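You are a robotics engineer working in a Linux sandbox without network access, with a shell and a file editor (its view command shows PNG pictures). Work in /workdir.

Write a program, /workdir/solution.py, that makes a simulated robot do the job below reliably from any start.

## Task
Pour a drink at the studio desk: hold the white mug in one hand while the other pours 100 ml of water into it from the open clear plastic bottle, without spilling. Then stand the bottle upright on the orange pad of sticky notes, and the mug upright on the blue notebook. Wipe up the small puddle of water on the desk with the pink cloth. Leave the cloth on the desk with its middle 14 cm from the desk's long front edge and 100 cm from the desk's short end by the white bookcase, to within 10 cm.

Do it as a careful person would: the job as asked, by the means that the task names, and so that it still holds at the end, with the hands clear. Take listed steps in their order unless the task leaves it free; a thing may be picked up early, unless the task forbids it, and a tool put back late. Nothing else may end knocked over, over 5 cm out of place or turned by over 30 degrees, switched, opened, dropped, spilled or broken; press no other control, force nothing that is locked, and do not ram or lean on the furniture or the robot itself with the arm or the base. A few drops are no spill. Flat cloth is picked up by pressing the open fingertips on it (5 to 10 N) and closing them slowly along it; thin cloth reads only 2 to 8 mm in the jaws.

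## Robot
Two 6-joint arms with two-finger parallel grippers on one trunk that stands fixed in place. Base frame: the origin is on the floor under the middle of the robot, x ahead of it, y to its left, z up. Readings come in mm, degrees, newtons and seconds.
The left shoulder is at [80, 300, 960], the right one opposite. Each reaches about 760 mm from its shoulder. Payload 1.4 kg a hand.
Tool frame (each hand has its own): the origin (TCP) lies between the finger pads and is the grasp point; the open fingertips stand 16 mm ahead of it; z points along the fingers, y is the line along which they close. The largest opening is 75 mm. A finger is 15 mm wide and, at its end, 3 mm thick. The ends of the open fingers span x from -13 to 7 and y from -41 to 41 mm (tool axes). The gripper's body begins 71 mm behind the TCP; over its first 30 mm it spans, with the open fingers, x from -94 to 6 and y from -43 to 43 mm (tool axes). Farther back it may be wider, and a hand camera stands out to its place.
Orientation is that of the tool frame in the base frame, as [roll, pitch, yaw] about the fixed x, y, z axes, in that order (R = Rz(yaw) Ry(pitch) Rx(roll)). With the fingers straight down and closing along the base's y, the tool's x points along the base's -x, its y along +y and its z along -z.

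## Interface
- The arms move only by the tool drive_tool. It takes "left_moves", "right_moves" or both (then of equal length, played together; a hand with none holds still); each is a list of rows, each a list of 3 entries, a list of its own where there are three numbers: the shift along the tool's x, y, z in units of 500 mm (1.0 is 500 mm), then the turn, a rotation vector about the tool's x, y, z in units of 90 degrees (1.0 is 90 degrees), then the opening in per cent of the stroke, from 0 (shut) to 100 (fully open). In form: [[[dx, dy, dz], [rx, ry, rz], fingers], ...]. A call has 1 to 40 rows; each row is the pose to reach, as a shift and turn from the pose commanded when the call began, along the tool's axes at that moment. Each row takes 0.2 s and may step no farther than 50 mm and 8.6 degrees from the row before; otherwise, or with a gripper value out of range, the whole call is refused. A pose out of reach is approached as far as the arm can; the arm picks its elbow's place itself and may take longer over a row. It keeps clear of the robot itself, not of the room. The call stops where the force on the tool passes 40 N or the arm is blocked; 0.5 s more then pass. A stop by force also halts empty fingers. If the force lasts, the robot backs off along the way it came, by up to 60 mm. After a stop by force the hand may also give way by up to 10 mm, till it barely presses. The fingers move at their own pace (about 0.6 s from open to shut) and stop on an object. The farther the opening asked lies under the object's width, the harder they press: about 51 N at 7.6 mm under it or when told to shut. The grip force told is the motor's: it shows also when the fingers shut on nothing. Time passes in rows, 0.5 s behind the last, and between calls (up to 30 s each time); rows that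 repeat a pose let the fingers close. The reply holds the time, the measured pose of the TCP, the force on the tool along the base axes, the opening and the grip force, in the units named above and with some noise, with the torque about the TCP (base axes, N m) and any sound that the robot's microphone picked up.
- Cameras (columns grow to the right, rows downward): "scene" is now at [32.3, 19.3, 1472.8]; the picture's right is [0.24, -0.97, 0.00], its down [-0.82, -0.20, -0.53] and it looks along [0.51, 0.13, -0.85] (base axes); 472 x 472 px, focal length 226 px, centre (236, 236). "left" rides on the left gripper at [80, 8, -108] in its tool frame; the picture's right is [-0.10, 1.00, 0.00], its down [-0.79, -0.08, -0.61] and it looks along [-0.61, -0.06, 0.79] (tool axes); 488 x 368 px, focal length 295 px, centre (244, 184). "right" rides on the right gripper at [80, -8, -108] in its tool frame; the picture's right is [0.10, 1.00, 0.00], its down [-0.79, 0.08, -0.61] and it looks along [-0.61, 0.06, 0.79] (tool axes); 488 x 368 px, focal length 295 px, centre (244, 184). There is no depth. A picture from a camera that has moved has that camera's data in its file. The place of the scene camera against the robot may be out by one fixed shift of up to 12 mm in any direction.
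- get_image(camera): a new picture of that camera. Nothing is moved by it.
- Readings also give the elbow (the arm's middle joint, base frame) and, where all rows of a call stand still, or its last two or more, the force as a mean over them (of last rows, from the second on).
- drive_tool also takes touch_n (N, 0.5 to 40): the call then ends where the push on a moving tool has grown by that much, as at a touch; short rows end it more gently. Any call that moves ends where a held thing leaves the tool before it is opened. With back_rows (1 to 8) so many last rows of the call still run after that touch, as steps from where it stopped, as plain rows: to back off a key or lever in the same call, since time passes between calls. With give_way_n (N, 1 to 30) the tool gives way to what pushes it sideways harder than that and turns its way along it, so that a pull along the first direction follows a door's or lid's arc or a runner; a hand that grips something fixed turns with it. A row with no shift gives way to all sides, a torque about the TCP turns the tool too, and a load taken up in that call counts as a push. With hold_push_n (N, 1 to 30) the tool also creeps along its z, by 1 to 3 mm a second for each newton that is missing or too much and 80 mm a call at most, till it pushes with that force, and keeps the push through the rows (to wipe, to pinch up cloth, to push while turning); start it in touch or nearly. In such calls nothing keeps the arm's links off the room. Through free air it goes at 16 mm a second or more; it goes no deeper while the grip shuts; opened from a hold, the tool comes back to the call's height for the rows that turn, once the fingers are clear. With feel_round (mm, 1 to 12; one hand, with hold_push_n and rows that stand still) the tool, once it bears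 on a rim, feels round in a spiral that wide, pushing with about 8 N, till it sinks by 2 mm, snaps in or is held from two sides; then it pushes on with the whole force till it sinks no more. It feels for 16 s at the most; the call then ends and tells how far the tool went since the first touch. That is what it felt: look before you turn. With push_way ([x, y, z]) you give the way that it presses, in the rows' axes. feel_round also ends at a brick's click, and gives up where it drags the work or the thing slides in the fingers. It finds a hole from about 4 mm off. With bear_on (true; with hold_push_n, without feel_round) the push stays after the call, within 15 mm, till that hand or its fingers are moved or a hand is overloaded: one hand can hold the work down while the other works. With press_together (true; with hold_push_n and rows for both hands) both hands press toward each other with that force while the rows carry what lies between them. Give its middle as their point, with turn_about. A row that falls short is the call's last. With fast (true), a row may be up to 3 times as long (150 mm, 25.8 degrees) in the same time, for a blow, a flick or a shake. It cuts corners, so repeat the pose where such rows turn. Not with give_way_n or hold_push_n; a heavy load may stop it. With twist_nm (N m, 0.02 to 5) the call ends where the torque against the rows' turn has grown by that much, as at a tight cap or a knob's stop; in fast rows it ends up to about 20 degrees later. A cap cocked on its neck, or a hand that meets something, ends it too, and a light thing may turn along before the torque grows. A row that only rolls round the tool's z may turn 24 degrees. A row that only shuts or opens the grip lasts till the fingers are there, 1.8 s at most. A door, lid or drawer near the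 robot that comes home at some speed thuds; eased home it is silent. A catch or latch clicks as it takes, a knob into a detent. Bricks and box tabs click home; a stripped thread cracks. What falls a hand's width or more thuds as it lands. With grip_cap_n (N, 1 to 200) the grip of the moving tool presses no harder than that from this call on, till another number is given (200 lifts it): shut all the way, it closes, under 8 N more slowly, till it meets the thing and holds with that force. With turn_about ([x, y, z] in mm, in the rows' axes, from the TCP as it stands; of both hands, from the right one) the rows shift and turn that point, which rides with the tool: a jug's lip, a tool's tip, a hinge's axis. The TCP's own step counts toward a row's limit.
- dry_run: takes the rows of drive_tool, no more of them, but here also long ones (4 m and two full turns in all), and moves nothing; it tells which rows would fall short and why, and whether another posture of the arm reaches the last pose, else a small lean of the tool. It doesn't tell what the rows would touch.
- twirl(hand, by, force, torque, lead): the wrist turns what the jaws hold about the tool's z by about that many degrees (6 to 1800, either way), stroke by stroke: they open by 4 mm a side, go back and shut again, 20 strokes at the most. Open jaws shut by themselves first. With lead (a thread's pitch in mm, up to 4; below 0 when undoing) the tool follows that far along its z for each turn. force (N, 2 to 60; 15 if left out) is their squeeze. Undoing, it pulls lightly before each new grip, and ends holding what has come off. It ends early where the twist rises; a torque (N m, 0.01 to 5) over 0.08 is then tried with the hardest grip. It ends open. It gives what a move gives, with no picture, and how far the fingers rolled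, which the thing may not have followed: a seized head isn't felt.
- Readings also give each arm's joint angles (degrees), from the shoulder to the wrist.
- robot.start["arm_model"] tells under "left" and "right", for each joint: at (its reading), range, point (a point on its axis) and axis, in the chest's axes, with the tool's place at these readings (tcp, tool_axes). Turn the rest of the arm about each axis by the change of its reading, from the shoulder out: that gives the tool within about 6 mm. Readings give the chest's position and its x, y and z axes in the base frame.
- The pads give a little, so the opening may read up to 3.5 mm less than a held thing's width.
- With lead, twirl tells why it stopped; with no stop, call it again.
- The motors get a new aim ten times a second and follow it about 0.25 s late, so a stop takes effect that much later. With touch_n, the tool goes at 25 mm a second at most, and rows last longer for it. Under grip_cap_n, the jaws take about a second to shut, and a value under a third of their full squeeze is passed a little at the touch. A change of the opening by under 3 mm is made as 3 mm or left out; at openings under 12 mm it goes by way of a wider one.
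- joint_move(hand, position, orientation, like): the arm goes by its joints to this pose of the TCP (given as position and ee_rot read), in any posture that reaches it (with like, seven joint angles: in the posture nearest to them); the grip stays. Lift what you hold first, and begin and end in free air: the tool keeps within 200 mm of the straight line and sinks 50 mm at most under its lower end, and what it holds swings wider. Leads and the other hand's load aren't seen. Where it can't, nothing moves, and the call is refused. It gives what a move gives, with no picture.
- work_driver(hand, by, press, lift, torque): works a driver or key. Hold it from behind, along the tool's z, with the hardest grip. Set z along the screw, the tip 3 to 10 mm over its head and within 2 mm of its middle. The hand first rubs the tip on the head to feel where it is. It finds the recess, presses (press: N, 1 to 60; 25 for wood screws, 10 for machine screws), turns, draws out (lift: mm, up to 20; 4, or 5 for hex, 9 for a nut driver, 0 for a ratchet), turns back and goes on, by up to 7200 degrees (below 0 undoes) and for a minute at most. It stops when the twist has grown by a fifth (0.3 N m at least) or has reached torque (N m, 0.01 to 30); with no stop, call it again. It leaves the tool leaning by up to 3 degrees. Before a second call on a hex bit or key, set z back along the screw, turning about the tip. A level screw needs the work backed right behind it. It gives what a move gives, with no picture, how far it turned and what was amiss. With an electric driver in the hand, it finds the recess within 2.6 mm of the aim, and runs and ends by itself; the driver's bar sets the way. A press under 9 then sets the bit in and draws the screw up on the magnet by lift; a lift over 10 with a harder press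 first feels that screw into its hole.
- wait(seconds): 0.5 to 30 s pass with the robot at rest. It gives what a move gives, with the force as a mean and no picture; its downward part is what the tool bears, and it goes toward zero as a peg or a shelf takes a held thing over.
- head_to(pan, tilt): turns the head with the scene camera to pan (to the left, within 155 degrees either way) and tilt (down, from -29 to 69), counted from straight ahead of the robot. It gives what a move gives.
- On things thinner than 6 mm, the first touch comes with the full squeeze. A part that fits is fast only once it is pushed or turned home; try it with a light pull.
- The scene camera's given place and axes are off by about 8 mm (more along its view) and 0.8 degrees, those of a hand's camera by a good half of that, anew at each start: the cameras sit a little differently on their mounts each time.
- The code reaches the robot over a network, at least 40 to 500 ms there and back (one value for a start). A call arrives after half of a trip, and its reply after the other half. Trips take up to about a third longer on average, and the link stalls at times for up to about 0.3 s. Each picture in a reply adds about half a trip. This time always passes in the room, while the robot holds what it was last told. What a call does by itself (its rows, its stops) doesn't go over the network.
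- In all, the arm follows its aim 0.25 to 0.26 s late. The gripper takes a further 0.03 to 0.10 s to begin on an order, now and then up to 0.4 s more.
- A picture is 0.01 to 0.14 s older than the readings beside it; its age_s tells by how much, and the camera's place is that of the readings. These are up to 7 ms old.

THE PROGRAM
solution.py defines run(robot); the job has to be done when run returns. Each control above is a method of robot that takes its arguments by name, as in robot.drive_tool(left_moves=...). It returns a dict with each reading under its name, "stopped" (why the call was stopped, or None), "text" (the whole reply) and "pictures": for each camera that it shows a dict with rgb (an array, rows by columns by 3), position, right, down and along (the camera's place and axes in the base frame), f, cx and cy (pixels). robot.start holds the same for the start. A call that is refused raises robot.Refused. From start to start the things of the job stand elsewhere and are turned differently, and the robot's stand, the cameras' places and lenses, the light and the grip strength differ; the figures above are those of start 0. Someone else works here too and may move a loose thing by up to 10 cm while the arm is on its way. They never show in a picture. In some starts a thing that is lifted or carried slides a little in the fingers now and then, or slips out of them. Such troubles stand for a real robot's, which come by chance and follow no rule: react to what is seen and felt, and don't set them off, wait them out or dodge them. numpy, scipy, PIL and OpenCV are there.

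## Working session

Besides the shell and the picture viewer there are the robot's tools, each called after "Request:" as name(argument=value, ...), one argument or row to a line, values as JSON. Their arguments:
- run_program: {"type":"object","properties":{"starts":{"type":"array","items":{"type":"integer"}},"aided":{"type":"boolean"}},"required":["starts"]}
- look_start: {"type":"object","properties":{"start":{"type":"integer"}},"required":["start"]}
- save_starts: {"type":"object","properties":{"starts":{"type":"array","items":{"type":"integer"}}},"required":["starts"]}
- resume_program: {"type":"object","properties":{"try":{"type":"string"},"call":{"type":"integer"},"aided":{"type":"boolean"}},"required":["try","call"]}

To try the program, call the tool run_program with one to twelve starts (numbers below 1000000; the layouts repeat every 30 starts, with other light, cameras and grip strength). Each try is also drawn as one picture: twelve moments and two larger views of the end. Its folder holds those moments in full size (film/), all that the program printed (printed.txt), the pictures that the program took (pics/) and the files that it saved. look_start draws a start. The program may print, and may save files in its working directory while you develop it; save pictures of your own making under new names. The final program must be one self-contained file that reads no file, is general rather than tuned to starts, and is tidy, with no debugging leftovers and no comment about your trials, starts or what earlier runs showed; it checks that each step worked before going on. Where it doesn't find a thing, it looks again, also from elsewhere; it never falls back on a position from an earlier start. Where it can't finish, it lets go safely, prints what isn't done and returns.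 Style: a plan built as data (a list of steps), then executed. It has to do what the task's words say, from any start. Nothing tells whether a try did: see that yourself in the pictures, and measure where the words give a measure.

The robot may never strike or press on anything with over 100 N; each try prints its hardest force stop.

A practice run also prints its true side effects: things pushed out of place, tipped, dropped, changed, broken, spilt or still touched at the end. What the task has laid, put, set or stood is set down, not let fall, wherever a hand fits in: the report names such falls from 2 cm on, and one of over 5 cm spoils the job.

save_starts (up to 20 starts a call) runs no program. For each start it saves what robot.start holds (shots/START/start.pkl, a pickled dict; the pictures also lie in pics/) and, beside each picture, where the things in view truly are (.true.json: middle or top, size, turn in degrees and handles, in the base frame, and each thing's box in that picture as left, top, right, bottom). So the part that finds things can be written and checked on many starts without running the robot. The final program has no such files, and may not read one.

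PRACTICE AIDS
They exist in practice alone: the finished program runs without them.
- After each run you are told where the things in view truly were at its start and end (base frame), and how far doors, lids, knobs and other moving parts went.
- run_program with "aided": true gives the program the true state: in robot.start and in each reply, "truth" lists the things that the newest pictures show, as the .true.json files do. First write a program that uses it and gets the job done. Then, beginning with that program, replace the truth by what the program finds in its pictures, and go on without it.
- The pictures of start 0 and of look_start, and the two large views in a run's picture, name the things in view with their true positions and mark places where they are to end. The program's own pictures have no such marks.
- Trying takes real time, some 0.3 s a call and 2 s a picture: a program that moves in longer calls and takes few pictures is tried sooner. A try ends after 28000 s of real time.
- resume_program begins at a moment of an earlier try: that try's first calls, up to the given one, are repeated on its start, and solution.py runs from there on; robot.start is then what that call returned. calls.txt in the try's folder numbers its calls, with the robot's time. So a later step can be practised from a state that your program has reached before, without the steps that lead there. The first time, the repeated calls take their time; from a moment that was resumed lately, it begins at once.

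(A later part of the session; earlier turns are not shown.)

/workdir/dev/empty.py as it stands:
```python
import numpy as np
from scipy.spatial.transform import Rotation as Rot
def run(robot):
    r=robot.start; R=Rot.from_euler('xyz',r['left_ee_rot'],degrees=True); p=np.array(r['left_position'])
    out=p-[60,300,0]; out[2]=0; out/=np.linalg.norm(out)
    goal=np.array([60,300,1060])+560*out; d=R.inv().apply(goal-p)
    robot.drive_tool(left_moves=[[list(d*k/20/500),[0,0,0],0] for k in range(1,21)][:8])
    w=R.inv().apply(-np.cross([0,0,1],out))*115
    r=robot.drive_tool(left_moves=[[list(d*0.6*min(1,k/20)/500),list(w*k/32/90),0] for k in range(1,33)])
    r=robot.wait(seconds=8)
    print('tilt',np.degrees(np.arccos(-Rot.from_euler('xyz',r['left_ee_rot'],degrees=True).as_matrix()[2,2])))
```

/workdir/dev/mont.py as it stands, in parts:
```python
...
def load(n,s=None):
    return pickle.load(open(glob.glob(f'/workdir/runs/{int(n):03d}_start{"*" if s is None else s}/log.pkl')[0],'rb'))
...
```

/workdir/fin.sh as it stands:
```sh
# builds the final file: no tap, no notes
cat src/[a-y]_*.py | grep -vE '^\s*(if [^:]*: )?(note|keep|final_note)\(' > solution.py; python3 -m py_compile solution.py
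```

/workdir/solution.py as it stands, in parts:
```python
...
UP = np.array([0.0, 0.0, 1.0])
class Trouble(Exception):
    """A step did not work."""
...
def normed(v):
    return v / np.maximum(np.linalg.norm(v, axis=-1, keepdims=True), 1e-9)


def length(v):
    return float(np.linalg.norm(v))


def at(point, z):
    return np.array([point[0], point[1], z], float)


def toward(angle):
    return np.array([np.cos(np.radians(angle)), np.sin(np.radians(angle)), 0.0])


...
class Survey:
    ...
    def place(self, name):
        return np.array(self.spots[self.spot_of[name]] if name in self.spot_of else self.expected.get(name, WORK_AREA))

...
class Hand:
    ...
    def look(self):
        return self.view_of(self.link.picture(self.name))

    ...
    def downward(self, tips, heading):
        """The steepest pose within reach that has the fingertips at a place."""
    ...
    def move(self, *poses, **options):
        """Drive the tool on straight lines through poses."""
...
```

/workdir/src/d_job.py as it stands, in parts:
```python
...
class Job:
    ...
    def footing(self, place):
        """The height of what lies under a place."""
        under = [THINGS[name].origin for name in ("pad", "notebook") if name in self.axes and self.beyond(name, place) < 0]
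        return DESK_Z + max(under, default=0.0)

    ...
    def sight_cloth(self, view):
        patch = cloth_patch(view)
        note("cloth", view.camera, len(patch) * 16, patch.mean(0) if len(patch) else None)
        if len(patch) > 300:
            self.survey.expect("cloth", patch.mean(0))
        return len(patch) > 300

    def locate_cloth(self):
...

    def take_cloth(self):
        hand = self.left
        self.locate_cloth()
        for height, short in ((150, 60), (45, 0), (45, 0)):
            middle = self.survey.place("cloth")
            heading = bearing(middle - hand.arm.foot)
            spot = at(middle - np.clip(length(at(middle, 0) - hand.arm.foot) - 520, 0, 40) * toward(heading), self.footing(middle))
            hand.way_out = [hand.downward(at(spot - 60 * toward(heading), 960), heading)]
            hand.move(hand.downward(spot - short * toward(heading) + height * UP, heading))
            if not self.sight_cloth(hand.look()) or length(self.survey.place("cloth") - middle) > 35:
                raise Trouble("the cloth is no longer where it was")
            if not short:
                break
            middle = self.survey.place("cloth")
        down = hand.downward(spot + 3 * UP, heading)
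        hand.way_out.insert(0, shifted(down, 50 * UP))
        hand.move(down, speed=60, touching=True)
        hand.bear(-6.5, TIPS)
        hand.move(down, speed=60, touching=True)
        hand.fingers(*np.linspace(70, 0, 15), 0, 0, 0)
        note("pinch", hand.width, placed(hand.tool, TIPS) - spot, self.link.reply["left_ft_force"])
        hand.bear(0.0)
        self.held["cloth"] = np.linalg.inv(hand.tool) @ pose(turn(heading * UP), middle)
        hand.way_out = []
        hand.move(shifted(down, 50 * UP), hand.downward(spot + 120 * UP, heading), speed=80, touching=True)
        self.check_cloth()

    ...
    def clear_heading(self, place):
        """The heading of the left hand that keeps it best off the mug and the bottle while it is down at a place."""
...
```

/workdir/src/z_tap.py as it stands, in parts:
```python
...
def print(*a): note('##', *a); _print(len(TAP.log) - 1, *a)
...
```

Request:
resume_program(
  try="017_start6",
  call=213,
)

```text
start 6: the program ran to its end; ended at 319 s after 5 calls; force stops 0; side effects: none; picture: runs/018_start6/film.png
truly, at the start (base frame, mm): mug middle [545.0, 84.0, 797.0], turned -110.0 degrees; water bottle middle [733.0, -72.0, 856.0], turned -167.0 degrees; sticky notes middle [581.0, -77.0, 755.0], turned 20.0 degrees; blue notebook middle [401.0, 276.0, 758.0], turned -49.0 degrees; pink microfibre cloth middle [516.0, 664.0, 756.0], its own corners [[428.0, 594.0, 752.0], [438.0, 590.0, 754.0], [440.0, 589.0, 757.0], [434.0, 604.0, 763.0]], 28% lying open; desk side leaf top [785.0, -163.0, 750.0], turned -45.0 degrees; notebook cover middle [402.0, 276.0, 767.0], turned to -0.0 degrees (shut 0.0, open 178.0); ratchet screwdriver middle [295.0, 469.0, 768.0], turned -123.0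 degrees; knob controller middle [234.0, 689.0, 832.0], turned -46.0 degrees; battery charger middle [771.0, 163.0, 765.0], turned -45.0 degrees; lid middle [728.0, 64.0, 756.0], turned -45.0 degrees; controller stand middle [242.0, 692.0, 820.0], turned -45.0 degrees
truly, at the end (base frame, mm): mug middle [389.0, 266.0, 815.0], turned -153.0 degrees; water bottle middle [588.0, -78.0, 866.0], turned -163.0 degrees; sticky notes middle [581.0, -77.0, 755.0], turned 20.0 degrees; blue notebook middle [401.0, 276.0, 758.0], turned -49.0 degrees; pink microfibre cloth middle [490.0, 109.0, 766.0], its own corners [[400.0, 158.0, 751.0], [401.0, 113.0, 759.0], [398.0, 95.0, 764.0], [405.0, 116.0, 771.0]], 21% lying open; desk side leaf top [785.0, -163.0, 750.0], turned -45.0 degrees; ratchet screwdriver middle [295.0, 469.0, 768.0], turned -123.0 degrees; bit case lid middle [290.0, 551.0, 763.0], turned to -0.0 degrees (shut 0.0, open 150.0); bit case middle [290.0, 552.0, 756.0], turned -72.0 degrees; spare lead plug middle [434.0, 648.0, 753.0], turned 60.0 degrees; notebook cover middle [402.0, 276.0, 767.0], turned to -0.0 degrees (shut 0.0, open 178.0); controller cord middle [457.0, 751.0, 778.0]
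truly, parts that move: notebook cover turns from 0 (shut) to 178 (open) degrees: -0 at the start, -0 to -0 on the way, -0 at the end; tape record key slides from 0 (shut) to 4 (open) mm: -0 at the start, -0 to -0 on the way, -0 at the end; tape rewind key slides from 0 (shut) to 4 (open) mm: -0 at the start, -0 to -0 on the way, -0 at the end; delete key slides from 0 (shut) to 1 (open) mm: -0 at the start, -0 to -0 on the way, -0 at the end; enter key slides from 0 (shut) to 1 (open) mm: -0 at the start, -0 to -0 on the way, -0 at the end; second shift key slides from 0 (shut) to 1 (open) mm: -0 at the start, -0 to -0 on the way, -0 at the end; minus key slides from 0 (shut) to 1 (open) mm: -0 at the start, -0 to -0 on the way, -0 at the end; bit case lid turns from 0 (shut) to 150 (open) degrees: -0 at the start, -0 to -0 on the way, -0 at the end
['arm_model', 'chest axes', 'chest position', 'clock', 'head pan, tilt', "left joints allow a turn about the tool's z of", 'left_ee_rot', 'left_elbow', 'left_ft_force', 'left_grip_force', 'left_joint angles', 'left_position', 'left_width', 'left_wrist_torque', 'pictures', 'right_ee_rot', 'right_elbow', 'right_ft_force', 'right_grip_force', 'right_joint angles', 'right_position', 'right_width', 'right_wrist_torque', 'stopped', 'text']
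```

```bash
cd /workdir && ls runs/018_start6/pics | tail -6; python3 - <<'E'
import cv2,glob,numpy as np,pickle
f=sorted(glob.glob('/workdir/runs/018_start6/pics/*left.png'))[-2:]
L=pickle.load(open('/workdir/runs/017_start6/log.pkl','rb')); N=open('/workdir/runs/017_start6/notes.txt').read().splitlines()
i=int([l for l in N if ' PUDDLE ' in l][-1].split()[0])
ims=[np.asarray(L[i-4][2]['pictures']['left']['rgb'])[:,:,::-1]]+[cv2.imread(x) for x in f]
cv2.imwrite('/workdir/v/m.png',(255*(np.hstack(ims)/255.)**0.7).astype(np.uint8))
E
cp dev/empty.py solution.py
```

```text
248_left.json
248_left.png
250_left.json
250_left.png
252_left.json
252_left.png
```

View /workdir/v/m.png

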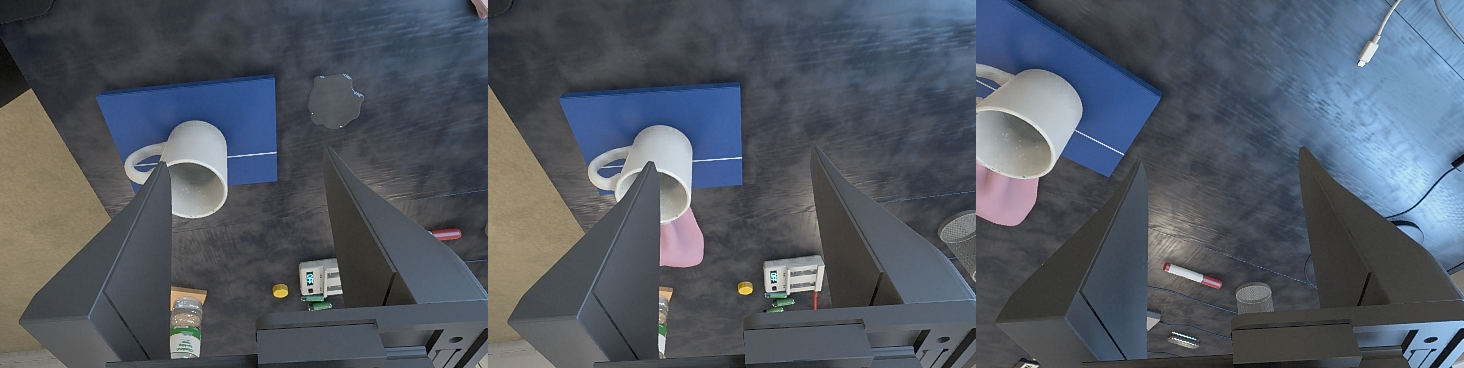

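Request:
resume_program(
  try="017_start25",
  call=181,
)

```text
start 25: the program ran to its end; ended at 263 s after 3 calls; force stops 0; side effects: tea mug tipped; spilled 98 ml or g; tea mug is still touched; something was spilt; picture: runs/019_start25/film.png
truly, at the start (base frame, mm): mug middle [527.0, 92.0, 797.0], turned 143.0 degrees; water bottle middle [596.0, -131.0, 856.0], turned 160.0 degrees; sticky notes middle [669.0, -216.0, 755.0], turned 76.0 degrees; blue notebook middle [331.0, 167.0, 758.0], turned -18.0 degrees; pink microfibre cloth middle [481.0, 558.0, 756.0], its own corners [[393.0, 487.0, 752.0], [403.0, 483.0, 754.0], [404.0, 483.0, 757.0], [399.0, 498.0, 763.0]], 28% lying open; desk side leaf top [750.0, -269.0, 750.0], turned -45.0 degrees; notebook cover middle [331.0, 167.0, 767.0], turned to -0.0 degrees (shut 0.0, open 178.0); ratchet screwdriver middle [259.0, 363.0, 768.0], turned -123.0 degrees; bit case lid middle [255.0, 445.0, 763.0], turned to -0.0 degrees (shut 0.0, open 150.0); bit case middle [255.0, 445.0, 756.0], turned -72.0 degrees; seventh encoder knob middle [209.0, 575.0, 856.0], turned to -0.0 degrees (shut -140.0, open 140.0); third encoder knob middle [225.0, 591.0, 870.0], turned to -0.0 degrees (shut -140.0, open 140.0); knob controller middle [199.0, 583.0, 832.0], turned -46.0 degrees; tenth encoder knob middle [175.0, 578.0, 842.0], turned to -0.0 degrees (shut -140.0, open 140.0); controller stand middle [207.0, 586.0, 820.0], turned -45.0 degrees; sixth encoder knob middle [192.0, 593.0, 856.0], turned to -0.0 degrees (shut -140.0, open 140.0)
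truly, at the end (base frame, mm): mug middle [612.0, 29.0, 1067.0], turned -89.0 degrees; water bottle middle [666.0, -215.0, 866.0], turned 150.0 degrees; sticky notes middle [669.0, -216.0, 755.0], turned 76.0 degrees; blue notebook middle [331.0, 167.0, 758.0], turned -18.0 degrees; pink microfibre cloth middle [481.0, 558.0, 756.0], its own corners [[393.0, 487.0, 752.0], [403.0, 483.0, 754.0], [404.0, 483.0, 757.0], [399.0, 498.0, 763.0]], 28% lying open; desk side leaf top [750.0, -269.0, 750.0], turned -45.0 degrees; battery charger middle [735.0, 57.0, 765.0], turned -45.0 degrees; lid middle [693.0, -42.0, 756.0], turned -45.0 degrees; rechargeable cell middle [766.0, -23.0, 757.0], turned -59.0 degrees; rechargeable cell middle [805.0, -39.0, 757.0], turned -39.0 degrees; notebook cover middle [331.0, 167.0, 767.0], turned to -0.0 degrees (shut 0.0, open 178.0); marker pen middle [792.0, 226.0, 759.0], turned 43.0 degrees; rechargeable cell middle [813.0, -81.0, 757.0], turned -24.0 degrees; pencil middle [877.0, 0.0, 754.0], turned -41.0 degrees; memory stick middle [933.0, 57.0, 789.0], turned -45.0 degrees; memory stick dock middle [933.0, 57.0, 762.0], turned -45.0 degrees
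truly, parts that move: notebook cover turns from 0 (shut) to 178 (open) degrees: -0 at the start, -0 to -0 on the way, -0 at the end; bit case lid turns from 0 (shut) to 150 (open) degrees: -0 at the start, -0 to -0 on the way, -0 at the end; seventh encoder knob turns from -140 (shut) to 140 (open) degrees: -0 at the start, -0 to -0 on the way, -0 at the end; third encoder knob turns from -140 (shut) to 140 (open) degrees: -0 at the start, -0 to -0 on the way, -0 at the end; tenth encoder knob turns from -140 (shut) to 140 (open) degrees: -0 at the start, -0 to -0 on the way, -0 at the end; sixth encoder knob turns from -140 (shut) to 140 (open) degrees: -0 at the start, -0 to -0 on the way, -0 at the end; second encoder knob turns from -140 (shut) to 140 (open) degrees: -0 at the start, -0 to -0 on the way, -0 at the end; first encoder knob turns from -140 (shut) to 140 (open) degrees: -0 at the start, -0 to -0 on the way, -0 at the end
tilt 109.25294947673927
```

Request:
resume_program(
  try="017_start23",
  call=196,
)

```text
start 23: the program ran to its end; ended at 291 s after 3 calls; force stops 0; side effects: tea mug tipped; spilled 105 ml or g; tea mug is still touched; something was spilt; picture: runs/020_start23/film.png
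truly, at the start (base frame, mm): mug middle [461.0, 1.0, 797.0], turned 70.0 degrees; water bottle middle [588.0, -206.0, 856.0], turned -152.0 degrees; sticky notes middle [795.0, -274.0, 755.0], turned -168.0 degrees; blue notebook middle [297.0, 124.0, 758.0], turned -174.0 degrees; pink microfibre cloth middle [481.0, 558.0, 756.0], its own corners [[393.0, 487.0, 752.0], [403.0, 483.0, 754.0], [404.0, 483.0, 757.0], [399.0, 498.0, 763.0]], 28% lying open; desk side leaf top [750.0, -269.0, 750.0], turned -45.0 degrees; ratchet screwdriver middle [259.0, 363.0, 768.0], turned -123.0 degrees; notebook cover middle [297.0, 124.0, 767.0], turned to -0.0 degrees (shut 0.0, open 178.0); bit case lid middle [255.0, 445.0, 763.0], turned to -0.0 degrees (shut 0.0, open 150.0); bit case middle [255.0, 445.0, 756.0], turned -72.0 degrees; knob controller middle [199.0, 583.0, 832.0], turned -46.0 degrees; tenth encoder knob middle [175.0, 578.0, 842.0], turned to -0.0 degrees (shut -140.0, open 140.0); controller stand middle [207.0, 586.0, 820.0], turned -45.0 degrees; fourteenth encoder knob middle [159.0, 562.0, 828.0], turned to -0.0 degrees (shut -140.0, open 140.0); sixth encoder knob middle [192.0, 593.0, 856.0], turned to -0.0 degrees (shut -140.0, open 140.0); second encoder knob middle [208.0, 609.0, 870.0], turned to -0.0 degrees (shut -140.0, open 140.0)
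truly, at the end (base frame, mm): mug middle [547.0, -43.0, 1088.0], turned 40.0 degrees; water bottle middle [792.0, -272.0, 866.0], turned -159.0 degrees; sticky notes middle [796.0, -274.0, 755.0], turned -168.0 degrees; blue notebook middle [297.0, 124.0, 758.0], turned -174.0 degrees; pink microfibre cloth middle [481.0, 558.0, 756.0], its own corners [[393.0, 487.0, 752.0], [403.0, 483.0, 754.0], [404.0, 483.0, 757.0], [399.0, 498.0, 763.0]], 28% lying open; desk side leaf top [750.0, -269.0, 750.0], turned -45.0 degrees; lid middle [693.0, -42.0, 756.0], turned -45.0 degrees; battery charger middle [735.0, 57.0, 765.0], turned -45.0 degrees; notebook cover middle [297.0, 124.0, 767.0], turned to -0.0 degrees (shut 0.0, open 178.0)
truly, parts that move: notebook cover turns from 0 (shut) to 178 (open) degrees: -0 at the start, -0 to -0 on the way, -0 at the end; bit case lid turns from 0 (shut) to 150 (open) degrees: -0 at the start, -0 to -0 on the way, -0 at the end; tenth encoder knob turns from -140 (shut) to 140 (open) degrees: -0 at the start, -0 to -0 on the way, -0 at the end; fourteenth encoder knob turns from -140 (shut) to 140 (open) degrees: -0 at the start, -0 to -0 on the way, -0 at the end; sixth encoder knob turns from -140 (shut) to 140 (open) degrees: -0 at the start, -0 to -0 on the way, -0 at the end; second encoder knob turns from -140 (shut) to 140 (open) degrees: -0 at the start, -0 to -0 on the way, -0 at the end; first encoder knob turns from -140 (shut) to 140 (open) degrees: -0 at the start, -0 to -0 on the way, -0 at the end; fifth encoder knob turns from -140 (shut) to 140 (open) degrees: -0 at the start, -0 to -0 on the way, -0 at the end
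tilt 108.46376459380434
```

```bash
cd /workdir && python3 - <<'E'
p='src/d_job.py'; s=open(p).read()
old=s[s.index('    def take_cloth(self):'):s.index('        down = hand.downward(spot + 3 * UP, heading)')]
new='''    def take_cloth(self):
        hand = self.left
        self.locate_cloth()
        for height, short in ((150, 60), (45, 0)):
            middle = self.survey.place("cloth")
            outward, heading = at(middle - hand.arm.foot, 0), self.clear_heading(middle)
            spot = at(middle - np.clip(length(outward) - 520, 0, 40) * normed(outward), self.footing(middle))
            hand.way_out = [hand.downward(at(spot - 60 * normed(outward), 960), heading)]
            hand.move(hand.downward(spot - short * toward(heading) + height * UP, heading))
            if not self.sight_cloth(hand.look()) or length(self.survey.place("cloth") - middle) > 35:
                raise Trouble("the cloth is no longer where it was")
'''
s=s.replace(old,new); open(p,'w').write(s)
E
sh fin.sh; cat > dev/lint.py <<'E'
import ast,sys,re
src=open('/workdir/solution.py').read(); t=ast.parse(src)
for f in ast.walk(t):
    if isinstance(f,ast.FunctionDef):
        st={n.id for n in ast.walk(f) if isinstance(n,ast.Name) and isinstance(n.ctx,ast.Store)}|{a.arg for a in f.args.args}
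        ld={n.id for n in ast.walk(f) if isinstance(n,ast.Name) and isinstance(n.ctx,ast.Load)}
        u=st-ld-{'_','self'}
        if u: print('unused in',f.name,u)
names=set(re.findall(r'^(?:def|class) (\w+)',src,re.M))|set(re.findall(r'^    def (\w+)',src,re.M))|{n.id for a in t.body if isinstance(a,ast.Assign) for n in ast.walk(a.targets[0]) if isinstance(n,ast.Name)}|set(re.findall(r'self\.(\w+)',src))
for n in sorted(names):
    if len(re.findall(r'\b'+n+r'\b',src))<2: print('once',n)
L=src.splitlines(); print(len(L),'lines; >120:',sum(len(l)>120 for l in L),' >130:',sum(len(l)>130 for l in L))
for i,l in enumerate(L):
    if len(l)>int(sys.argv[1]): print(i+1,l)
E
python3 dev/lint.py 120; sed -n '/def pinch_mug/,/def free_spot/p' solution.py
```

```text
unused in cloth_patch {'count'}
1535 lines; >120: 42  >130: 8
204         weights = (np.eye(3) - along_sight) / (1.2 + 0.5 * distance / view.f) + along_sight / (1.2 + (distance / 180) ** 3)
234                 J[:3, part[seen.camera]] = seen.weights @ np.column_stack([np.radians(np.cross(axes, centre - points)).T, np.eye(3)])
304         cv2.fillConvexPoly(mask, cv2.convexHull(np.round(np.clip(self.project(points), -3000, 3000)).astype(np.int32)), 1.0)
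315         finger = np.array([(6, -1, 18), (-9, -1, 18), (6, 5, 18), (8, 8, -15), (8, 19, -55), (8, -1, -55), (-61, -1, -47)], float)
316         body = [(x, side * (width / 2 + 19), z) for x, z in ((6, -56), (6, -90), (-60, -47), (-94, -71)) for side in (-1, 1)]
364             tries = best + rng.standard_normal((count, len(best))) @ np.linalg.cholesky(cov + 1e-8 * np.eye(len(best))).T
435         shape.add(points, -out, "light", 0.4).add(label_top, -UP, "light", 0.25, 0.7).add(label_foot, UP, "green", 0.1, 0.5)
457         back = np.vstack([np.linspace((2.6, 40.2, 13), (5.4, 42.9, -14), 10), np.linspace((5.5, 43.6, -18), (6, 53.5, -52), 10)])
498         return float(shape.score(view, facing(centre[None], axis, view.p), centre[None], blurs_for(view, centre)[-1])[0])
531         shifts = np.stack(np.meshgrid(np.arange(-22, 7, 1.5), np.arange(-4, 13, 2.0), np.arange(-15, 16, 2.5)), -1).reshape(-1, 3)
536         starts = [(centre, axis)] + [(start[:3], start[3:]) for start in peaks(np.hstack([centres, axes]), values, 8, 3)]
594     "bottle": np.vstack([around(radius + 4, z)[0] for radius, z in ((BOTTLE_R, 0), (BOTTLE_R, 155), (RING_R, BOTTLE_H))]),
711     (0, 41, 16), (-30, 47, -15), (-60, 54, -47), (-94, 54, -71), (-45, 54, -71), (6, 54, -56), (55, 25, -90), (100, 25, -95))])
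744         self.given_mount = np.linalg.inv(pose(R, link.reply[name + "_position"])) @ camera_pose(link.reply["pictures"][name])
835             rows = [[(step[:3, 3] / 500).tolist(), (turn_of(step[:3, :3]) / 90).tolist(), self.opening] for step in steps]
924         under = [THINGS[name].origin for name in ("pad", "notebook") if name in self.axes and self.beyond(name, place) < 0]
933             aside = np.linalg.norm((points - middle)[:, :2], axis=1) - np.linalg.norm((body - middle)[:, :2], axis=1).max()
984         return pose(pointing(way + aside, pitch), at(place - max(back, length(place - foot) - 430) * toward(way + aside), 1010))
1006         for name, sight in (("mug", self.sight), ("bottle", self.sight), ("pad", self.sight_flat), ("notebook", self.sight_flat)):
1017         shift, score = fit_fingers([View(picture, camera_pose(picture), hand.name, None) for picture in pictures], hand.given_mount)
1050         """Make sure that a thing is in the hand, and see how it sits there now; a given view may show only part of it."""
1079         inward = next((back for back in range(0, 30, 5) if hand.arm.can_reach(shifted(raised, back * normed(at(hand.arm.foot - foot, 0))))), 30)
1106             hand.way_out = [shifted(hand.tool, 20 * back + 10 * UP), shifted(hand.tool, 70 * back + 20 * UP), self.bottle_pose(25, 130, 40)]
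1108             hand.way_out = [backed(hand.tool, 50), hand.downward(at(backed(hand.tool, 50)[:3, 3], 960), bearing(T[:3, 0]))]
1130         """The steepest pinch on the rim that is in reach and clear; if it can, with the handle away from the pouring hand."""
1171             return min(self.beyond("notebook", place), self.beyond("pad", place), self.clearance(place[None], ["bottle"]) - 30,
1172                        110 - abs(placed(np.linalg.inv(self.desk), place)[1] - 130), 70) - 0.01 * length(place - self.pose_of("mug")[:3, 3])
1175         return max((foot + radius * toward(way) for radius in range(430, 511, 20) for way in range(-60, 10, 2)), key=room)
1205         for stage in ((25, 130, 40), (BOTTLE_GRIP_PITCH, 100, 16), (BOTTLE_GRIP_PITCH, 62, 10), (BOTTLE_GRIP_PITCH, 62, 10)):
1264         """Tip the bottle to short of pouring, then bring the mug under its lip along the left camera's line of sight."""
1274         tipping = [self.tipped(rim - np.interp(tilt, (0, 60), (188, 62)) * side + np.interp(tilt, (0, 30, 60), (118, 100, 54)) * UP, tilt)
1280             self.left.settle(self.holding("mug", at(spot, CARRY_Z) - back * sight, self.heading - 15), within=3, speed=60)
1282             if not self.sight_neck(view.without([placed(self.pose_of("mug"), BODIES["mug"])]) if reach else view, reach):
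1312                 tilt += np.clip((DRINK_ML - self.ml - 2 * rise) / 40, 0.2 * (rise < 2), 1.5 if tilt < 80 and not self.ml else 1)
1368         for way, heading in ((18, -50), (32, -10), (0, 10), (None, -30), (None, -65), (45, -40), (-15, -20), (None, 10)):
1371             hand.swing(pose(pointing(heading), hand.arm.foot + np.clip(length(outward), 250, 370) * normed(outward) + 1000 * UP))
1443         hand.move(*[shifted(down, min(33, angle / 10, (1380 - angle) / 10) * toward(angle)) for angle in range(0, 1381, 30)], speed=80, touching=True)
1448         hand.move(hand.downward(self.puddle + 130 * toward(heading + 90) - 30 * toward(heading) + 190 * UP, heading), speed=150)
1458             return min(self.beyond("notebook", place), self.clearance(place[None], BODIES), 115) - 0.6 * length(place - goal)
1460         middle = max(placed(self.desk, [np.add(CLOTH_GOAL, (x, y, 0)) for x in range(-30, 41, 10) for y in (0, 10, 20)]), key=room)
1465         hand.move(hand.downward(spot + 70 * UP, heading), hand.downward(spot + 10 * UP, heading), speed=100, touching=True)
1507                     hand.move(*[hand.downward(at(place, DESK_Z + z), self.heading_of(name)) for z in (200, 10)], touching=True)
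    def pinch_mug(self):
        hand = self.left
        self.locate("mug")
        wall, pitch = self.rim_grasp()
        hand.way_out = [hand.downward(at(backed(self.rim_pose(wall, pitch), 60)[:3, 3], 985), wall - 90)]
        hand.swing(hand.way_out[0])
        for back in (60, 45, 45):
            rim = self.survey.place("mug")
            hand.settle(backed(self.rim_pose(wall, pitch), back))
            if not self.sight(hand.look(), "mug", 130) or length(self.survey.place("mug") - rim) > 20:
                raise Trouble("the mug is no longer where it was")
            if back < 60 and length(self.survey.place("mug") - rim) < 3:
                break
        grasp = self.rim_pose(wall, pitch)
        hand.way_out.insert(0, backed(grasp, 45))
        hand.move(grasp, speed=70)
        rim, view = self.survey.place("mug"), hand.look()
        fit = THINGS["mug"].refine(view, rim, UP, 5, 2)
        if fit.score < 0.4 or length(fit.centre - rim) > 12:
            raise Trouble("the mug's rim is not between the fingers")
        hand.fingers(60, 45, 30, 22, 15, 0, 0, 0)
        self.held["mug"] = np.linalg.inv(hand.tool) @ pose(turn((wall - 90) * UP), fit.centre)
        self.handle = np.roll(self.handle, -round((wall - 90) / 5))
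        self.lift("mug")
        return pitch

    def free_spot(self):
```

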